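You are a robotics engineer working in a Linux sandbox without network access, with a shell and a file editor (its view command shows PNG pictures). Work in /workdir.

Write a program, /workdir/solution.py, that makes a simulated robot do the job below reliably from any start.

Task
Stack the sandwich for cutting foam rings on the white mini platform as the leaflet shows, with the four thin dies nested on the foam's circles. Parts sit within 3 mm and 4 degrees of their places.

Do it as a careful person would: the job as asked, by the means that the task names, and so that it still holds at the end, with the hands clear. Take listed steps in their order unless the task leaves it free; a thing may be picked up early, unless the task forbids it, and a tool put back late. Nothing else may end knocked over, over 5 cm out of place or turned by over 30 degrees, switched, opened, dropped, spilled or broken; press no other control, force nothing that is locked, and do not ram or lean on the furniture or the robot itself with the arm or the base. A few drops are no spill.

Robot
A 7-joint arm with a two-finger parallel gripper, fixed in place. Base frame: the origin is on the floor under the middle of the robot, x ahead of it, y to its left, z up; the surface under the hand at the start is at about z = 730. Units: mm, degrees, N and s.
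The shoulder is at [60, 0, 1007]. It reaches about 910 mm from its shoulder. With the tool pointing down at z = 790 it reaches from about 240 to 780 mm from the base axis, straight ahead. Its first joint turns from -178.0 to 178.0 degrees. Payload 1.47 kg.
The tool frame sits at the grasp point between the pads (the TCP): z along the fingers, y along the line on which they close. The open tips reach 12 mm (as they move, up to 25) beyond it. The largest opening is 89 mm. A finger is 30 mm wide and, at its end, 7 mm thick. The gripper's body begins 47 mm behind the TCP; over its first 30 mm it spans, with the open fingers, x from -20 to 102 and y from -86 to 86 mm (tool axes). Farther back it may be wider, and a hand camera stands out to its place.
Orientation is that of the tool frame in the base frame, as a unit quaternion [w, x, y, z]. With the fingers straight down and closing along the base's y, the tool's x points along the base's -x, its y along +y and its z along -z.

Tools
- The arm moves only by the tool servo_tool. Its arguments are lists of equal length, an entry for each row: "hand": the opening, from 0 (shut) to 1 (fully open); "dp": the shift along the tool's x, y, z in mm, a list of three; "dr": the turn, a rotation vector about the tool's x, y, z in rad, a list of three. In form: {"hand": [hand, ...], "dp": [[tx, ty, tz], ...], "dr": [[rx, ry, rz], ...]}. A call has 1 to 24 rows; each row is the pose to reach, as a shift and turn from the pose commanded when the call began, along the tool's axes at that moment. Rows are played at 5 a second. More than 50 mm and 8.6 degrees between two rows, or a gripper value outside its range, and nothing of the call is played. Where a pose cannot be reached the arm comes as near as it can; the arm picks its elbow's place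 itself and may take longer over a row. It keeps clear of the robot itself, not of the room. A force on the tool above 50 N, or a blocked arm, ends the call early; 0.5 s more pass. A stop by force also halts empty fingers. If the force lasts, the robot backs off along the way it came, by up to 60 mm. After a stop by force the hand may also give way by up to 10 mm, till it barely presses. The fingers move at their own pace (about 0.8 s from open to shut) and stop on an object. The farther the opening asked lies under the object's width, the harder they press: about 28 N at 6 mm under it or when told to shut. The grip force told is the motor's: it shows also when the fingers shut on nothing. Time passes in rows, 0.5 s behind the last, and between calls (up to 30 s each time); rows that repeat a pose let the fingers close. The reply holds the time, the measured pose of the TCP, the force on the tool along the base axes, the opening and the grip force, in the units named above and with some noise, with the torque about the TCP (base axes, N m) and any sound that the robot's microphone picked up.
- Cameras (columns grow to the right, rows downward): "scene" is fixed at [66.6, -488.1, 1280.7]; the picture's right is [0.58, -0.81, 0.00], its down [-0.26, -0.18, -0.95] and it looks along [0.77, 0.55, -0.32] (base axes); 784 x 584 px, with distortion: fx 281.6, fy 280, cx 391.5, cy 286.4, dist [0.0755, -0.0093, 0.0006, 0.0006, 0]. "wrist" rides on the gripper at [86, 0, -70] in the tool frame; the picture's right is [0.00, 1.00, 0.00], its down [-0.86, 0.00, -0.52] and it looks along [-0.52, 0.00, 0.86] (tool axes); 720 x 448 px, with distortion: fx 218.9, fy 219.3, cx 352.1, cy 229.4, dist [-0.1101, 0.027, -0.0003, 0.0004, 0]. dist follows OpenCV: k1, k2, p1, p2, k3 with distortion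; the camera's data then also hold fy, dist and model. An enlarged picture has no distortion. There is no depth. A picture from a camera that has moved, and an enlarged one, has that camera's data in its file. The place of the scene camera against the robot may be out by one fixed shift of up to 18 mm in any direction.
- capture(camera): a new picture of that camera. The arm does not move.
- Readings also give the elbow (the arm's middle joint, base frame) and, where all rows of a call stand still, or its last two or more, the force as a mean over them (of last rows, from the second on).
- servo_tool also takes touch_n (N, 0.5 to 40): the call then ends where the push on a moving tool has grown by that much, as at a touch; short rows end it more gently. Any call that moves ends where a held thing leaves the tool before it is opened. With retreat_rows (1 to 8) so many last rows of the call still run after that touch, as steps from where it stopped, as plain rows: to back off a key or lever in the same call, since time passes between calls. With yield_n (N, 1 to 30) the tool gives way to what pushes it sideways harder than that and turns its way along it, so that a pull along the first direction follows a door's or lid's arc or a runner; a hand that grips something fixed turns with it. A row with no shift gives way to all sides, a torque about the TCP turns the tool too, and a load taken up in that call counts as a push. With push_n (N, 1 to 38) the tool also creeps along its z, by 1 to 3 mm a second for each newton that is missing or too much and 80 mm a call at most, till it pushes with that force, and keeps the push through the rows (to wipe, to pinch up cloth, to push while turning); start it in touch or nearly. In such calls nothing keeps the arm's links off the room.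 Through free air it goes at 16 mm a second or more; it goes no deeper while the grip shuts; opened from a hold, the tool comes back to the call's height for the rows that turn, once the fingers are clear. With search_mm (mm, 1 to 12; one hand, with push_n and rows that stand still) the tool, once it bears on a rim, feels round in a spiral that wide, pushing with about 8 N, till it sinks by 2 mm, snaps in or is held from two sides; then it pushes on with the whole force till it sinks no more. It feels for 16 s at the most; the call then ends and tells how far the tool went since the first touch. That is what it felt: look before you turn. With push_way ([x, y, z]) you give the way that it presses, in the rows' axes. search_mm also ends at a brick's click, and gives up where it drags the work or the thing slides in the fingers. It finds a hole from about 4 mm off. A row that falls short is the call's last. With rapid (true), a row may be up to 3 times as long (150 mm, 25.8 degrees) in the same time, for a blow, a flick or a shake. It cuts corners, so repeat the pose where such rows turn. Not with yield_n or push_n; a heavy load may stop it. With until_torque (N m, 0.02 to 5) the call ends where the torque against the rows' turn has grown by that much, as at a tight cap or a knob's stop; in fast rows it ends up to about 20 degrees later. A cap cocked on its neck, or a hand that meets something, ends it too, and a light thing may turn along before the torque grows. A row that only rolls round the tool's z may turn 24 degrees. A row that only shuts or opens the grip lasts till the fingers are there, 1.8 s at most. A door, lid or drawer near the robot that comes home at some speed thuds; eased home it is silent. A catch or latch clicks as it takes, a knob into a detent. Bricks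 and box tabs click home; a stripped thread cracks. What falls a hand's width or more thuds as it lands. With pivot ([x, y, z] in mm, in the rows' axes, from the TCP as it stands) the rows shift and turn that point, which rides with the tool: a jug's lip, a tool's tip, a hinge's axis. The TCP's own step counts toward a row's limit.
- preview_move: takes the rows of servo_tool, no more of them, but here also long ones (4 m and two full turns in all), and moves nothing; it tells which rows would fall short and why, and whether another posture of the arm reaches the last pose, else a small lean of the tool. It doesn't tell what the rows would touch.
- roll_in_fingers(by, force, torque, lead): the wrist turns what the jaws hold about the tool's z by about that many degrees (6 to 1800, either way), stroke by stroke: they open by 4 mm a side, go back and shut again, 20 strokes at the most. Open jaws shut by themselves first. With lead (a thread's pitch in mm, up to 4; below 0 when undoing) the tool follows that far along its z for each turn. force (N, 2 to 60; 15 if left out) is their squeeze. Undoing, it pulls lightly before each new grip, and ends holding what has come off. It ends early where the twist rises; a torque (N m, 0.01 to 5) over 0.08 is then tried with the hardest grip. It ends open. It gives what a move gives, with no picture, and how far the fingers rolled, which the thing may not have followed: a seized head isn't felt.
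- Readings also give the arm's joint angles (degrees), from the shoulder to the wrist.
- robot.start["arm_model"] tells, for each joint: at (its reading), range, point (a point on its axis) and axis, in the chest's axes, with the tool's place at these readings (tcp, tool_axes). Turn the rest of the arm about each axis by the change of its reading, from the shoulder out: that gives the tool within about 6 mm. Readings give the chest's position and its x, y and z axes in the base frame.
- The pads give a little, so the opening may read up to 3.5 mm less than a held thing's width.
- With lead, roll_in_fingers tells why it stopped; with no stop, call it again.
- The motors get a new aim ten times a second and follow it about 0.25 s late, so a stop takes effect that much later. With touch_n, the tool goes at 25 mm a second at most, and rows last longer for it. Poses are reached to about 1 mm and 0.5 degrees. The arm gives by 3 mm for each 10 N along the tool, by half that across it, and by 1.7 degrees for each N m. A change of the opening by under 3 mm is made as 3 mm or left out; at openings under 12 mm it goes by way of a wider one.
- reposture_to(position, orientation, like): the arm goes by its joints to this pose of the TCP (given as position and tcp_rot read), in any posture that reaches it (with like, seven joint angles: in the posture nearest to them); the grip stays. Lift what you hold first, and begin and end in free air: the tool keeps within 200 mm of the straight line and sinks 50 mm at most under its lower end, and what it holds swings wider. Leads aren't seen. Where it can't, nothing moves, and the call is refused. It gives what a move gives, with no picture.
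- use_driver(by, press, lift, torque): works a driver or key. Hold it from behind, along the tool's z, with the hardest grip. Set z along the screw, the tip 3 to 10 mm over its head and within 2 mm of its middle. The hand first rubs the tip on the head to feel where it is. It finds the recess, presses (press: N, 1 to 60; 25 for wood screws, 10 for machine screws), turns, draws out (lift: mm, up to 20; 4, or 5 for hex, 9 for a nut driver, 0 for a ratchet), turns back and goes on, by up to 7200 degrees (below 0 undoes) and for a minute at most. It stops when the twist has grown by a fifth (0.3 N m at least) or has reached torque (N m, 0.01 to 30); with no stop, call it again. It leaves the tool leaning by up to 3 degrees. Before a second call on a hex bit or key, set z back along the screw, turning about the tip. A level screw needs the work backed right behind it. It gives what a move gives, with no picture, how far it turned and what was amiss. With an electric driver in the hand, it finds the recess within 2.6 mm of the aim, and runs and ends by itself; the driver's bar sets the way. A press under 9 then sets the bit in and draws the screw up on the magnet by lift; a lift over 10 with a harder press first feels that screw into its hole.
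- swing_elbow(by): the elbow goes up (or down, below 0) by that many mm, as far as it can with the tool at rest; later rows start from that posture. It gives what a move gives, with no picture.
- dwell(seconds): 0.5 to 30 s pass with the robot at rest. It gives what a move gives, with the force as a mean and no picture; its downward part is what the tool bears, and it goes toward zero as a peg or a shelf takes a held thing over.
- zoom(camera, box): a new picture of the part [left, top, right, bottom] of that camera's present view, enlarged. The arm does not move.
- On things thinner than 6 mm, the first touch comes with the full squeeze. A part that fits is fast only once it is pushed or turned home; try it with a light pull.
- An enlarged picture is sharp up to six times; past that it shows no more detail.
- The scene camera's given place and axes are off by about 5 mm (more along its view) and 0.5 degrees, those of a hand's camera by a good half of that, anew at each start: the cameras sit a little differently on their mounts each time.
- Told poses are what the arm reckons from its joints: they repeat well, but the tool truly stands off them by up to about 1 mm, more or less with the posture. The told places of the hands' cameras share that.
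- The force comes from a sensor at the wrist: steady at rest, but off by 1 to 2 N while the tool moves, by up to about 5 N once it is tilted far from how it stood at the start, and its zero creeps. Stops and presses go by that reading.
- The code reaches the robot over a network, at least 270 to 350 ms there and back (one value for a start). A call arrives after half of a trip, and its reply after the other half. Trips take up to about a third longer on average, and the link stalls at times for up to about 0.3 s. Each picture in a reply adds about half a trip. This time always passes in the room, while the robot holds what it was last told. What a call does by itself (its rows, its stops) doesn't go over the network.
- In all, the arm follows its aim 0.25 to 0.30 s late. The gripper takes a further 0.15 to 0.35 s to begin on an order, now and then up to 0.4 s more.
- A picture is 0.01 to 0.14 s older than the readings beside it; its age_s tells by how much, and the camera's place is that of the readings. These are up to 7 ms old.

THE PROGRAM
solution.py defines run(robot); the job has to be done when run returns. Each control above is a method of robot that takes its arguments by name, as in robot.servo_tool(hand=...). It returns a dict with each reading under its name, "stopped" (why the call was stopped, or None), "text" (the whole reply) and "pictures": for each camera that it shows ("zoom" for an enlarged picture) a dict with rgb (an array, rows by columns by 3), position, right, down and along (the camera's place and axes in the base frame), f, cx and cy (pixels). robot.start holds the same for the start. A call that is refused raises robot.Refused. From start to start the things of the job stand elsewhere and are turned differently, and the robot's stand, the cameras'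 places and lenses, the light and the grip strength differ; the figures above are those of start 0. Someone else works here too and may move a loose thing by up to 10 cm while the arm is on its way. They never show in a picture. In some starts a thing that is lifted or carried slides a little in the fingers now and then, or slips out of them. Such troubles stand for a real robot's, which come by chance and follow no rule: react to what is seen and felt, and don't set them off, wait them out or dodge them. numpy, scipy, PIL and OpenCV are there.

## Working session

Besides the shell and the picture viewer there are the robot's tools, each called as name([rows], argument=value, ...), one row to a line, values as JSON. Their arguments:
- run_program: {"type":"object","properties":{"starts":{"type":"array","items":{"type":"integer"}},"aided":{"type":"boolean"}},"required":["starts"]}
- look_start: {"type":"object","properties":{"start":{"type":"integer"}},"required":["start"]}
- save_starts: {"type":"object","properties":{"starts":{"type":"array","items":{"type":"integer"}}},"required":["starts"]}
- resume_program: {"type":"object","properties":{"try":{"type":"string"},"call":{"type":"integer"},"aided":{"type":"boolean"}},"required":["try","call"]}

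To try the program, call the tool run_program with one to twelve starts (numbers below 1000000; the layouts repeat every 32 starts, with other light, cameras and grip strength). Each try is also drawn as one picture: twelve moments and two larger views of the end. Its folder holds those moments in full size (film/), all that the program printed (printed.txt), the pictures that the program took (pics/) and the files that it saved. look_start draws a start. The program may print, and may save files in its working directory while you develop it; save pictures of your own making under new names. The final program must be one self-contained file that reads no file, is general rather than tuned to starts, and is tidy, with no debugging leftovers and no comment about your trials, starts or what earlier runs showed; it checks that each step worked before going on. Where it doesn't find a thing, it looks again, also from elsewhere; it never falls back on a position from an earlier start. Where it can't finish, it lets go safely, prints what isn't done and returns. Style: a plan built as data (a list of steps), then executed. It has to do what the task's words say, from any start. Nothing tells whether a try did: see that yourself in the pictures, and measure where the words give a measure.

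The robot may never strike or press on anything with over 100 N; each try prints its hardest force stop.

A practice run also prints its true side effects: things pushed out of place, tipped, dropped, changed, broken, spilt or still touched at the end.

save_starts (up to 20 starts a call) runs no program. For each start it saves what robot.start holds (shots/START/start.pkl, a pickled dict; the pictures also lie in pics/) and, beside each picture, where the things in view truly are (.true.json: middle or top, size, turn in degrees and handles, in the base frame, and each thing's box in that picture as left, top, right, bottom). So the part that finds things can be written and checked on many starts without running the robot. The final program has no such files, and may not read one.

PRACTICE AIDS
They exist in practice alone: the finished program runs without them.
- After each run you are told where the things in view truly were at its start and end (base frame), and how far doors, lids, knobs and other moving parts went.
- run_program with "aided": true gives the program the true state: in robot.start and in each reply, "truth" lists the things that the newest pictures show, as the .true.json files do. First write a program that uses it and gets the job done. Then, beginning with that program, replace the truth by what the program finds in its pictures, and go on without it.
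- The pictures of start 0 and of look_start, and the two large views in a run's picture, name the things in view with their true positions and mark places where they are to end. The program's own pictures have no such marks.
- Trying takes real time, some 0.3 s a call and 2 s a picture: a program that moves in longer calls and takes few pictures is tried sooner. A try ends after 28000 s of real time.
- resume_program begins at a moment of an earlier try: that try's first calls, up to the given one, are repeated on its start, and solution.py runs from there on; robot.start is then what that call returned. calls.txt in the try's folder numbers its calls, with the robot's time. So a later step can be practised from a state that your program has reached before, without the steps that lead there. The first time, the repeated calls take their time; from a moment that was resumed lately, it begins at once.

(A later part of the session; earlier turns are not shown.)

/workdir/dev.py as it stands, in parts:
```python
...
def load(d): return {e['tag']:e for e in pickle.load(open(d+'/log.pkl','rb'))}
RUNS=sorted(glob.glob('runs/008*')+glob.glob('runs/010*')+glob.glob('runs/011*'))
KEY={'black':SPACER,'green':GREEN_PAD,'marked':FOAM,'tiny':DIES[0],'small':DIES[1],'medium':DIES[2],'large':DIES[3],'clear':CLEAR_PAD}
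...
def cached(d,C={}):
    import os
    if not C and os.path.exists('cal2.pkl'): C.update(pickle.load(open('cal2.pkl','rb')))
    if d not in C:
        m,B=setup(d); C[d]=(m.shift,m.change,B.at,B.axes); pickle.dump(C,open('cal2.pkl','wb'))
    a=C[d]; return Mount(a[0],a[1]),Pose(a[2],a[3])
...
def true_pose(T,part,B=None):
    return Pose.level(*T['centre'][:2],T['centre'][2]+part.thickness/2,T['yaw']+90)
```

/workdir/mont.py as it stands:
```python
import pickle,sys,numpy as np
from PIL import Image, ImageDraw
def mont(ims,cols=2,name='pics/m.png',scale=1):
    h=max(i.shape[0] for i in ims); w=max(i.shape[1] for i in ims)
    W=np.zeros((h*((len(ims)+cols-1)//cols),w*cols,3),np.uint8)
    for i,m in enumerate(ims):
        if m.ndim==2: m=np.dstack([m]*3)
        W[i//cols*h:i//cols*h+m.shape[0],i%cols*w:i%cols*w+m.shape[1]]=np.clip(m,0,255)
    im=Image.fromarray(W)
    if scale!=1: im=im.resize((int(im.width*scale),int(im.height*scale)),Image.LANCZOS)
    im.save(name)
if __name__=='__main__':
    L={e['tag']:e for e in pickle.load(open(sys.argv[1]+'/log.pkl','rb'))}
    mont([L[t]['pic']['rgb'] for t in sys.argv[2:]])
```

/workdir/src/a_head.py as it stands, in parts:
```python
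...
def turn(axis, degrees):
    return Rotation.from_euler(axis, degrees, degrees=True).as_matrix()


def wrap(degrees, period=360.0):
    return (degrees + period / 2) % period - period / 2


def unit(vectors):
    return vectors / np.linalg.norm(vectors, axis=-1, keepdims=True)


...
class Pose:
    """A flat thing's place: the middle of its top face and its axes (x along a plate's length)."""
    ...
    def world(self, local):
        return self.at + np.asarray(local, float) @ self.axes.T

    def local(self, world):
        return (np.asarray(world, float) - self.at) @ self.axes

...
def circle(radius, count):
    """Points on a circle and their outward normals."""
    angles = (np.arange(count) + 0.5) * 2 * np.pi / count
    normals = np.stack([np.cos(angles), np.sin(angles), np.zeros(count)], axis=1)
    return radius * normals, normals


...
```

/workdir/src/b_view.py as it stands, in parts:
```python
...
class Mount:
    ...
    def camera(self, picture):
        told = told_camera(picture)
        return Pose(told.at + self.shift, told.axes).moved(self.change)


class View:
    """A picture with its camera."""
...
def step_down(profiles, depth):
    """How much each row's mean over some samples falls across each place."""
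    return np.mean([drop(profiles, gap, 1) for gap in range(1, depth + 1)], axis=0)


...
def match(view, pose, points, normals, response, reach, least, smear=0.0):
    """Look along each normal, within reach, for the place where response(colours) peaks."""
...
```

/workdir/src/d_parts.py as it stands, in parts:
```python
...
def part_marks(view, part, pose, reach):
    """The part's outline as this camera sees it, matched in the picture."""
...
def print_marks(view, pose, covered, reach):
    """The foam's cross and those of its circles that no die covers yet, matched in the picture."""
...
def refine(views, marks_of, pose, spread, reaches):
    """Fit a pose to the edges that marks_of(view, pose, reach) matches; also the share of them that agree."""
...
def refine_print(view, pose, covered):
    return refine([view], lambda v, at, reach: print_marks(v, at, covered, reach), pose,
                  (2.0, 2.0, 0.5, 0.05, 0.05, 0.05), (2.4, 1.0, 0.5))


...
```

View /workdir/pics/m.png

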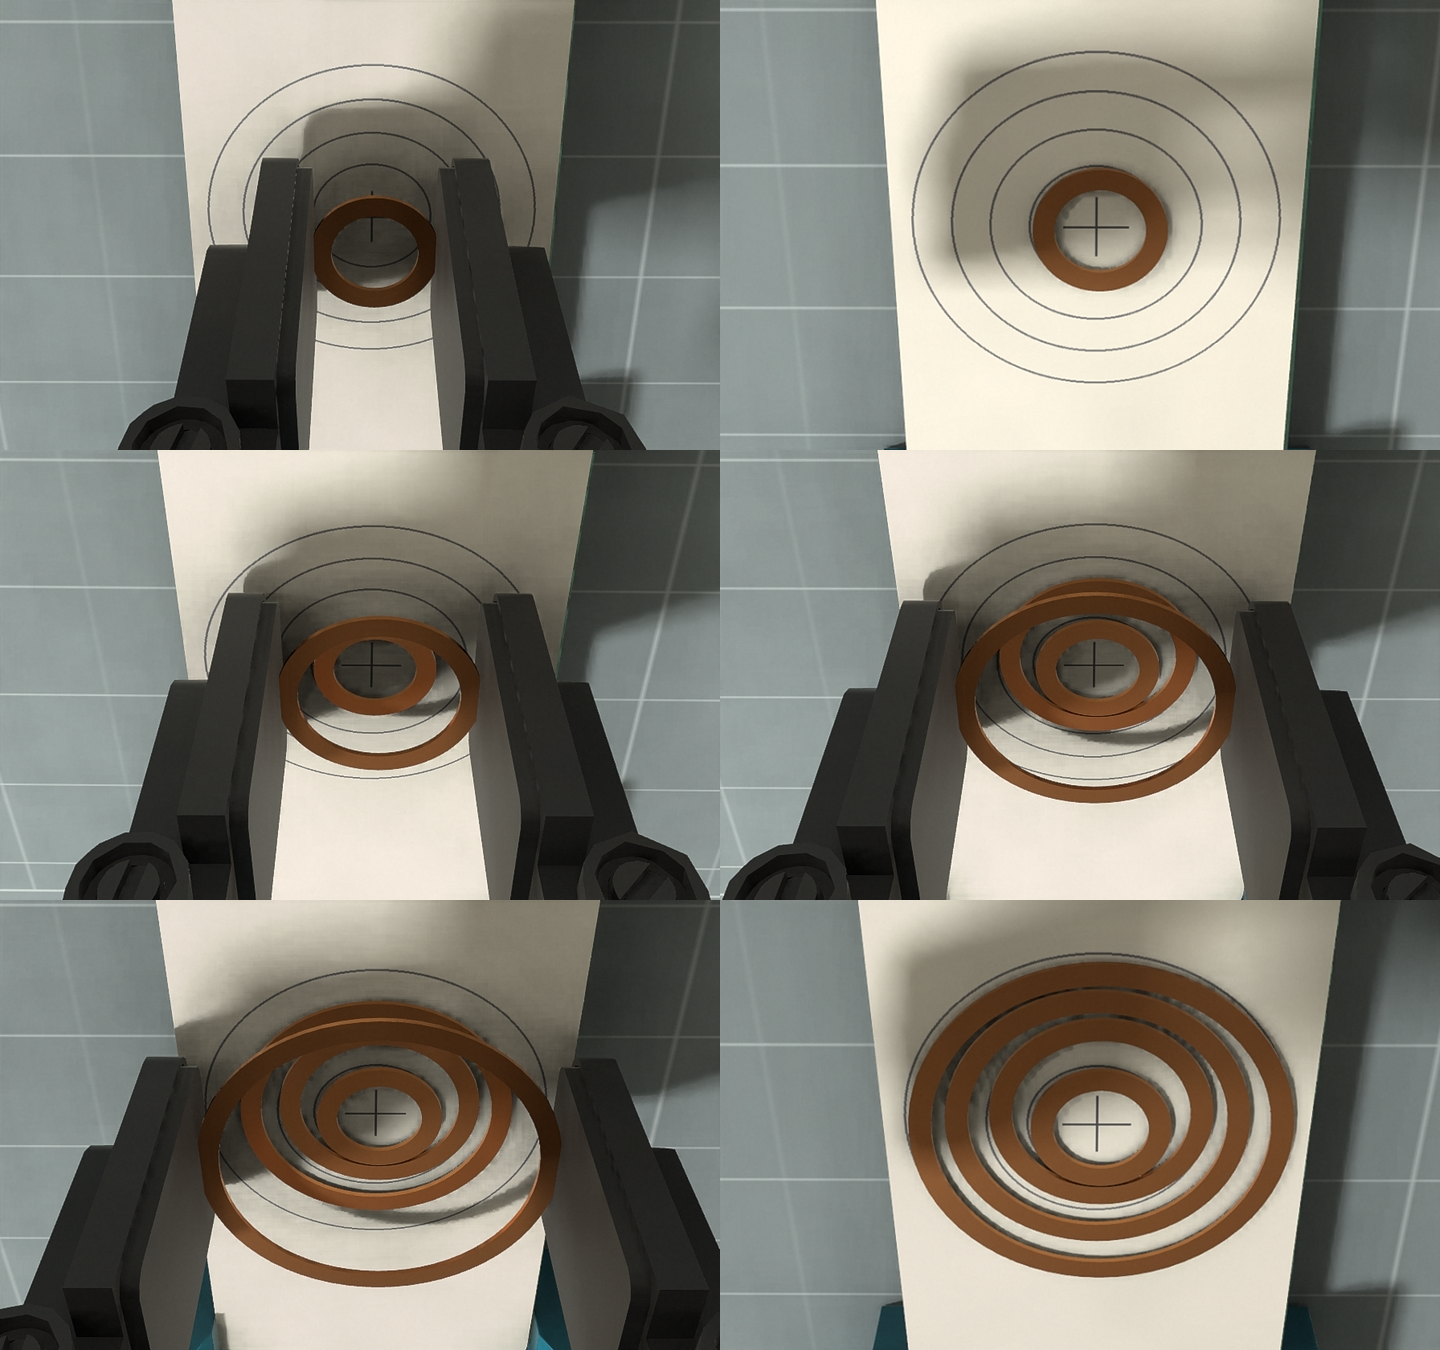

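```bash
cd /workdir && cat > t8.py <<'EOF'
from dev import *
from collections import defaultdict
S=defaultdict(list)
def rad(v,m,pose):
    # radial offset of hits in the plane of the points
    P=pose.world(m.points); n=m.points*[1,1,0]; n=unit(n)@pose.axes.T
    W=m.planes@v.camera.axes.T
    return -np.sum((P-v.camera.at)*W,1)/np.sum(n*W,1)
for d in RUNS:
    L=load(d); m,B=cached(d)
    e=L['tiny_placedz']; v=View(e['pic'],m); F=true_pose(e['truth']['marked'],FOAM); F=Pose(F.at,turn('z',B.yaw+wrap(F.yaw-B.yaw,180)))
    p,q=refine_print(v,F,1)
    pm=print_marks(v,p,1,.5); r=np.linalg.norm(pm.points,axis=1); o=rad(v,pm,p)
    S['print'].append([q,*(F.local(p.at))]+[np.median(o[np.abs(r-R)<.1]) for R in (15,20.5,26)])
    for i,k in enumerate(('tiny','small','medium','large')):
        if k+'_placedz' not in L: continue
        e=L[k+'_placedz']; v=View(e['pic'],m); part=KEY[k]
        F2=true_pose(e['truth']['marked'],FOAM); F2=Pose(F2.at,F.axes)
        p,q=refine_print(v,F2,i+1 if i<3 else 4)
        tp=true_pose(e['truth'][k],part)
        if abs(tp.at[2]-764)>.4: continue
        g=Pose(tp.at+p.at-F2.at,F.axes)
        g2,q2=refine([v],lambda view,at,reach:part_marks(view,part,at,reach),g,(3,3,.01,.01,.01,.01),(1,.6))
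        pm=part_marks(v,part,g2,.5); r=np.linalg.norm(pm.points[:,:2],axis=1); o=rad(v,pm,g2)
        S[k+' placed'].append([q,q2,*g.local(g2.at)[:2],np.median(o[r>part.width/2-1]),np.median(o[r<part.width/2-1])])
        e=L[k+'_hoverz']; v=View(e['pic'],m)
        F2=true_pose(e['truth']['marked'],FOAM); F2=Pose(F2.at,F.axes)
        p,q=refine_print(v,Pose(F2.at+B.axes@[1,-1,0],F2.axes),i)
        tp=true_pose(e['truth'][k],part)
        g=Pose(tp.at+B.axes@[1.5,0,0.5],B.axes)
        g2,q2=refine([v],lambda view,at,reach:part_marks(view,part,at,reach),g,(3,1,2,1,2,.01),(2.5,1.2,.6))
        S[k+' hover'].append([q,q2,*((g2.at-p.at-(tp.at-F2.at))@B.axes),g2.tilt-e['truth'][k]['tilt'],*F2.local(p.at)])
for k,a in S.items():
    a=np.array(a); print(f'{k:14s}',len(a),'mean',a.mean(0),'sd',a.std(0),'\n   min',a.min(0),'max',a.max(0))
EOF
python t8.py 2>&1 | tail -40; python - <<'EOF'
import pickle
L={e['tag']:e for e in pickle.load(open('/workdir/runs/011_start3/log.pkl','rb'))}
print(L['large_placedz']['truth']['tiny'],L['large_placedz']['truth']['marked'])
EOF
```

```text
Traceback (most recent call last):
  File "/workdir/t8.py", line 11, in <module>
    e=L['tiny_placedz']; v=View(e['pic'],m); F=true_pose(e['truth']['marked'],FOAM); F=Pose(F.at,turn('z',B.yaw+wrap(F.yaw-B.yaw,180)))
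      ~^^^^^^^^^^^^^^^^
KeyError: 'tiny_placedz'
{'name': 'tiny copper circle die', 'centre': [592.0, -145.0, 764.0], 'size': [19.0, 19.0, 1.0], 'yaw': -90.0, 'tilt': 0, 'foot_top_z': [763.0, 764.0]} {'name': 'marked foam strip', 'centre': [592.0, -145.0, 762.0], 'size': [58.0, 124.0, 2.0], 'yaw': -90.0, 'tilt': 0, 'foot_top_z': [761.0, 763.0]}
```

```bash
cd /workdir && python - <<'EOF'
s=open('dev.py').read()
s=s.replace("T['centre'][2]+part.thickness/2,","(T['foot_top_z'][0]+T['foot_top_z'][1])/2+part.thickness/2,")
open('dev.py','w').write(s)
s=open('t8.py').read()
s=s.replace("    e=L['tiny_placedz']","    if 'tiny_placedz' not in L: continue\n    e=L['tiny_placedz']")
open('t8.py','w').write(s)
EOF
python t8.py 2>&1 | tail -40
```

```text
print          17 mean [ 1.   -0.66 -0.52 -0.07 -0.02 -0.04  0.04] sd [0.   0.43 0.36 0.51 0.   0.   0.  ] 
   min [ 1.   -1.45 -0.97 -1.08 -0.02 -0.04  0.03] max [ 1.    0.15  0.26  0.81 -0.01 -0.03  0.04]
tiny placed    17 mean [ 1.    1.   -0.04  0.01 -0.08  0.1 ] sd [0.   0.   0.4  0.49 0.02 0.02] 
   min [ 1.    0.99 -0.78 -0.92 -0.11  0.07] max [ 1.    1.    0.61  0.77 -0.03  0.14]
tiny hover     17 mean [ 0.52  0.88 -0.94 -0.07 -1.25  0.77 -0.7  -0.28  0.1 ] sd [0.05 0.09 0.49 0.47 0.81 0.51 0.44 0.34 0.52] 
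   min [ 0.42  0.72 -1.7  -0.9  -2.49  0.2  -1.51 -0.92 -0.95] max [ 0.58  1.   -0.06  0.84 -0.02  1.7   0.31  0.26  1.09]
small placed   17 mean [ 1.    1.   -0.    0.06 -0.07  0.09] sd [0.   0.01 0.31 0.41 0.04 0.02] 
   min [ 1.    0.98 -0.66 -0.71 -0.14  0.06] max [1.   1.   0.53 0.8  0.01 0.12]
small hover    17 mean [ 0.57  0.77 -0.22  0.07 -0.06  0.27 -0.61 -0.46  0.21] sd [0.02 0.09 0.4  0.35 0.27 0.29 0.44 0.38 0.46] 
   min [ 0.53  0.6  -0.94 -0.63 -0.46 -0.42 -1.48 -1.06 -0.66] max [0.61 0.92 0.66 0.68 0.48 0.71 0.16 0.41 1.05]
medium placed  17 mean [ 1.    0.99 -0.07  0.16 -0.07  0.09] sd [0.   0.02 0.38 0.36 0.03 0.02] 
   min [ 1.    0.93 -0.69 -0.48 -0.14  0.05] max [ 1.    1.    0.56  0.69 -0.03  0.14]
medium hover   17 mean [ 0.6   0.79 -0.04  0.11  0.07  0.28 -0.56 -0.49  0.09] sd [0.05 0.11 0.43 0.33 0.25 0.17 0.5  0.33 0.54] 
   min [ 0.52  0.58 -0.82 -0.63 -0.36 -0.1  -1.81 -1.24 -1.08] max [0.71 1.   0.89 0.65 0.67 0.56 0.27 0.09 1.09]
large placed   16 mean [ 1.    0.94  0.14  0.14 -0.03  0.15] sd [0.   0.04 0.29 0.39 0.11 0.07] 
   min [ 1.    0.87 -0.41 -0.63 -0.26 -0.02] max [1.   1.   0.66 0.85 0.16 0.27]
large hover    16 mean [ 0.68  0.77 -0.    0.07  0.18  0.44 -0.54 -0.48  0.25] sd [0.07 0.12 0.44 0.29 0.31 0.35 0.46 0.24 0.52] 
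   min [ 0.54  0.53 -0.83 -0.4  -0.36  0.05 -1.66 -0.94 -0.84] max [0.81 0.91 0.82 0.6  1.14 1.29 0.23 0.07 0.97]
```

```bash
cd /workdir && cat > t9.py <<'EOF'
from dev import *
from collections import defaultdict
S=defaultdict(list)
def lin(rgb):
    return (rgb[...,0]-rgb[...,2])/(cv2.blur(np.nan_to_num(rgb.mean(-1),nan=100),(41,1))+8)
def marks(view,part,pose,reach,cue,cut,thin,least):
    outer, inner = circle(part.width / 2-thin, 72), circle(part.width / 2 - RING_WALL+thin, 72)
    points, normals = np.vstack([outer[0], inner[0]]), np.vstack([outer[1], -inner[1]])
    keep=np.abs(points[:,1])<part.width/2-cut
    points,normals=points[keep],normals[keep]
    wall_shows = np.sum((pose.local(view.camera.at) - points) * normals, axis=1) > 0
    points = points - np.outer(wall_shows, UP) * part.thickness
    return match(view, pose, points, normals, lambda rgb: step_down(cue(rgb), 3),reach,least,0.2)
for d in RUNS:
    L=load(d); m,B=cached(d)
    for i,k in enumerate(('tiny','small','medium','large')):
        if k+'_hoverz' not in L: continue
        e=L[k+'_hoverz']; v=View(e['pic'],m); part=KEY[k]
        F2=true_pose(e['truth']['marked'],FOAM); F2=Pose(F2.at,B.axes)
        p,q=refine_print(v,Pose(F2.at+B.axes@[1,-1,0],F2.axes),i)
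        tp=true_pose(e['truth'][k],part)
        g=Pose(tp.at+B.axes@[1.5,0,0.5],B.axes)
        for name,a in dict(a=(warmth,-1,0,.1),b=(warmth,1.5,0,.1),c=(warmth,1.5,.09,.1),d=(lin,1.5,0,.05),e=(lin,1.5,.05,.05)).items():
            g2,q2=refine([v],lambda view,at,reach:marks(view,part,at,reach,*a),g,(3,1,2,1,2,.01),(2.5,1.2,.6))
            S[k+' '+name].append([q2,*((g2.at-p.at-(tp.at-F2.at))@B.axes),g2.tilt-e['truth'][k]['tilt']])
for k,a in sorted(S.items()):
    a=np.array(a); print(f'{k:9s}',len(a),'mean',a.mean(0),'sd',a.std(0),'minq',a[:,0].min().round(2))
EOF
python t9.py 2>&1 | tail -40
```

```text
large a   18 mean [ 0.77 -0.02  0.11  0.19  0.5 ] sd [0.11 0.44 0.31 0.3  0.4 ] minq 0.53
large b   18 mean [0.76 0.55 0.07 0.98 0.9 ] sd [0.12 0.43 0.31 0.34 0.54] minq 0.55
large c   18 mean [0.86 0.17 0.08 0.52 0.58] sd [0.08 0.42 0.31 0.4  0.42] minq 0.7
large d   18 mean [0.83 0.24 0.08 0.46 0.38] sd [0.07 0.42 0.3  0.16 0.21] minq 0.7
large e   18 mean [0.85 0.16 0.08 0.34 0.3 ] sd [0.07 0.42 0.31 0.15 0.14] minq 0.71
medium a  18 mean [ 0.78 -0.35  0.09  0.14  0.24] sd [0.11 1.14 0.34 0.35 0.26] minq 0.58
medium b  18 mean [0.79 0.32 0.05 1.02 0.59] sd [0.1  1.19 0.37 0.5  0.55] minq 0.62
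medium c  18 mean [ 0.86 -0.07  0.05  0.55  0.21] sd [0.09 1.16 0.35 0.42 0.31] minq 0.67
medium d  18 mean [0.82 0.2  0.05 0.67 0.69] sd [0.11 0.76 0.35 0.38 1.36] minq 0.5
medium e  18 mean [0.84 0.07 0.05 0.51 0.51] sd [0.11 0.75 0.35 0.4  1.33] minq 0.52
small a   18 mean [ 0.77 -0.26  0.09 -0.07  0.28] sd [0.09 0.44 0.35 0.28 0.29] minq 0.6
small b   18 mean [0.79 0.38 0.04 0.66 0.72] sd [0.09 0.53 0.35 0.35 0.44] minq 0.62
small c   18 mean [ 0.85 -0.04  0.06  0.24  0.37] sd [0.07 0.48 0.34 0.4  0.26] minq 0.67
small d   18 mean [0.81 0.22 0.08 0.48 0.45] sd [0.07 0.42 0.35 0.2  0.38] minq 0.69
small e   18 mean [ 0.84 -0.04  0.08  0.2   0.25] sd [0.07 0.42 0.35 0.19 0.24] minq 0.7
tiny a    17 mean [ 0.88 -0.93 -0.07 -1.25  0.77] sd [0.09 0.48 0.47 0.81 0.51] minq 0.72
tiny b    17 mean [ 0.83  0.72 -0.1   1.42  1.21] sd [0.12 0.67 0.46 0.91 0.82] minq 0.62
tiny c    17 mean [ 0.96  0.13 -0.09  0.37  0.95] sd [0.06 0.46 0.46 0.5  0.53] minq 0.82
tiny d    17 mean [ 0.93  0.61 -0.05  0.77  0.93] sd [0.15 1.51 0.43 1.04 1.43] minq 0.39
tiny e    17 mean [ 0.95  0.12 -0.04  0.17  0.96] sd [0.15 1.04 0.42 0.6  1.86] minq 0.39
```

```bash
cd /workdir && python - <<'EOF'
import pickle,glob,numpy as np
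from PIL import Image
from mont import mont
ims=[]
for s in range(32):
    d=pickle.load(open(f'shots/{s}/start.pkl','rb'))
    if s<32: print(s,d['chest position'],d['position'],end=' | ')
print(list(d))
EOF
ls runs/004_start0/pics runs/005_start0/pics | head -30
```

```text
0 [0.1, 0.1, 1007.1] [406.5, 148.5, 1021.7] | 1 [0.0, -0.1, 1007.1] [420.1, -329.3, 1053.4] | 2 [0.0, 0.1, 1007.0] [93.7, 407.5, 1000.1] | 3 [0.0, -0.0, 1007.0] [409.5, -342.5, 1040.3] | 4 [0.0, 0.1, 1006.9] [425.5, -322.4, 1069.8] | 5 [-0.0, 0.0, 1007.0] [372.2, 5.6, 1073.4] | 6 [0.1, 0.0, 1007.1] [462.3, 24.0, 1016.3] | 7 [0.1, -0.0, 1007.2] [284.0, 444.8, 1004.7] | 8 [-0.0, 0.1, 1007.0] [386.4, 284.2, 1057.7] | 9 [0.1, 0.0, 1006.8] [281.9, -259.0, 1081.3] | 10 [-0.1, -0.1, 1007.0] [452.2, -142.4, 1011.8] | 11 [0.0, -0.1, 1007.0] [210.6, 411.9, 1074.7] | 12 [0.1, -0.1, 1007.0] [376.7, -104.5, 1070.2] | 13 [0.0, -0.0, 1006.9] [460.5, 43.4, 1002.6] | 14 [0.0, 0.1, 1006.9] [493.9, -202.8, 998.0] | 15 [-0.1, 0.2, 1007.1] [517.0, 3.8, 990.2] | 16 [-0.1, 0.1, 1006.8] [374.8, -271.5, 1092.8] | 17 [0.1, 0.0, 1007.1] [187.5, 481.5, 1074.2] | 18 [-0.0, -0.0, 1007.2] [431.4, -168.0, 1030.6] | 19 [0.2, -0.0, 1007.2] [236.2, 398.8, 988.6] | 20 [-0.0, -0.1, 1007.1] [350.9, 304.2, 990.6] | 21 [0.0, 0.2, 1007.0] [245.2, 362.9, 1044.6] | 22 [0.1, -0.0, 1007.0] [411.1, 272.4, 1092.1] | 23 [0.1, -0.0, 1006.9] [409.3, 162.1, 1036.0] | 24 [0.1, -0.0, 1006.9] [283.3, -248.7, 1030.1] | 25 [-0.0, -0.0, 1006.9] [447.9, -291.0, 1012.9] | 26 [0.0, 0.1, 1006.9] [436.7, -155.7, 1073.4] | 27 [-0.0, 0.1, 1006.8] [437.7, 305.2, 993.8] | 28 [0.0, 0.0, 1006.9] [138.0, 508.2, 1051.4] | 29 [-0.1, -0.1, 1006.9] [413.2, 338.4, 1039.7] | 30 [0.2, 0.1, 1007.1] [336.6, -402.9, 1090.8] | 31 [-0.2, 0.1, 1007.0] [444.4, -131.2, 1032.9] | ['stopped',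 'text', 'clock', 'position', 'tcp_rot', 'contact_force', 'torque', 'gripper_width', 'finger_force', 'joint angles', 'elbow', 'chest position', 'chest axes', 'pictures', 'arm_model']
runs/004_start0/pics:
000_scene.json
000_scene.png
000_wrist.json
000_wrist.png
002_wrist.json
002_wrist.png
003_zoom.json
003_zoom.png
006_wrist.json
006_wrist.png
008_wrist.json
008_wrist.png
010_wrist.json
010_wrist.png
013_wrist.json
013_wrist.png
015_wrist.json
015_wrist.png
017_wrist.json
017_wrist.png
020_wrist.json
020_wrist.png

runs/005_start0/pics:
000_scene.json
000_scene.png
000_wrist.json
000_wrist.png
001_zoom.json
```

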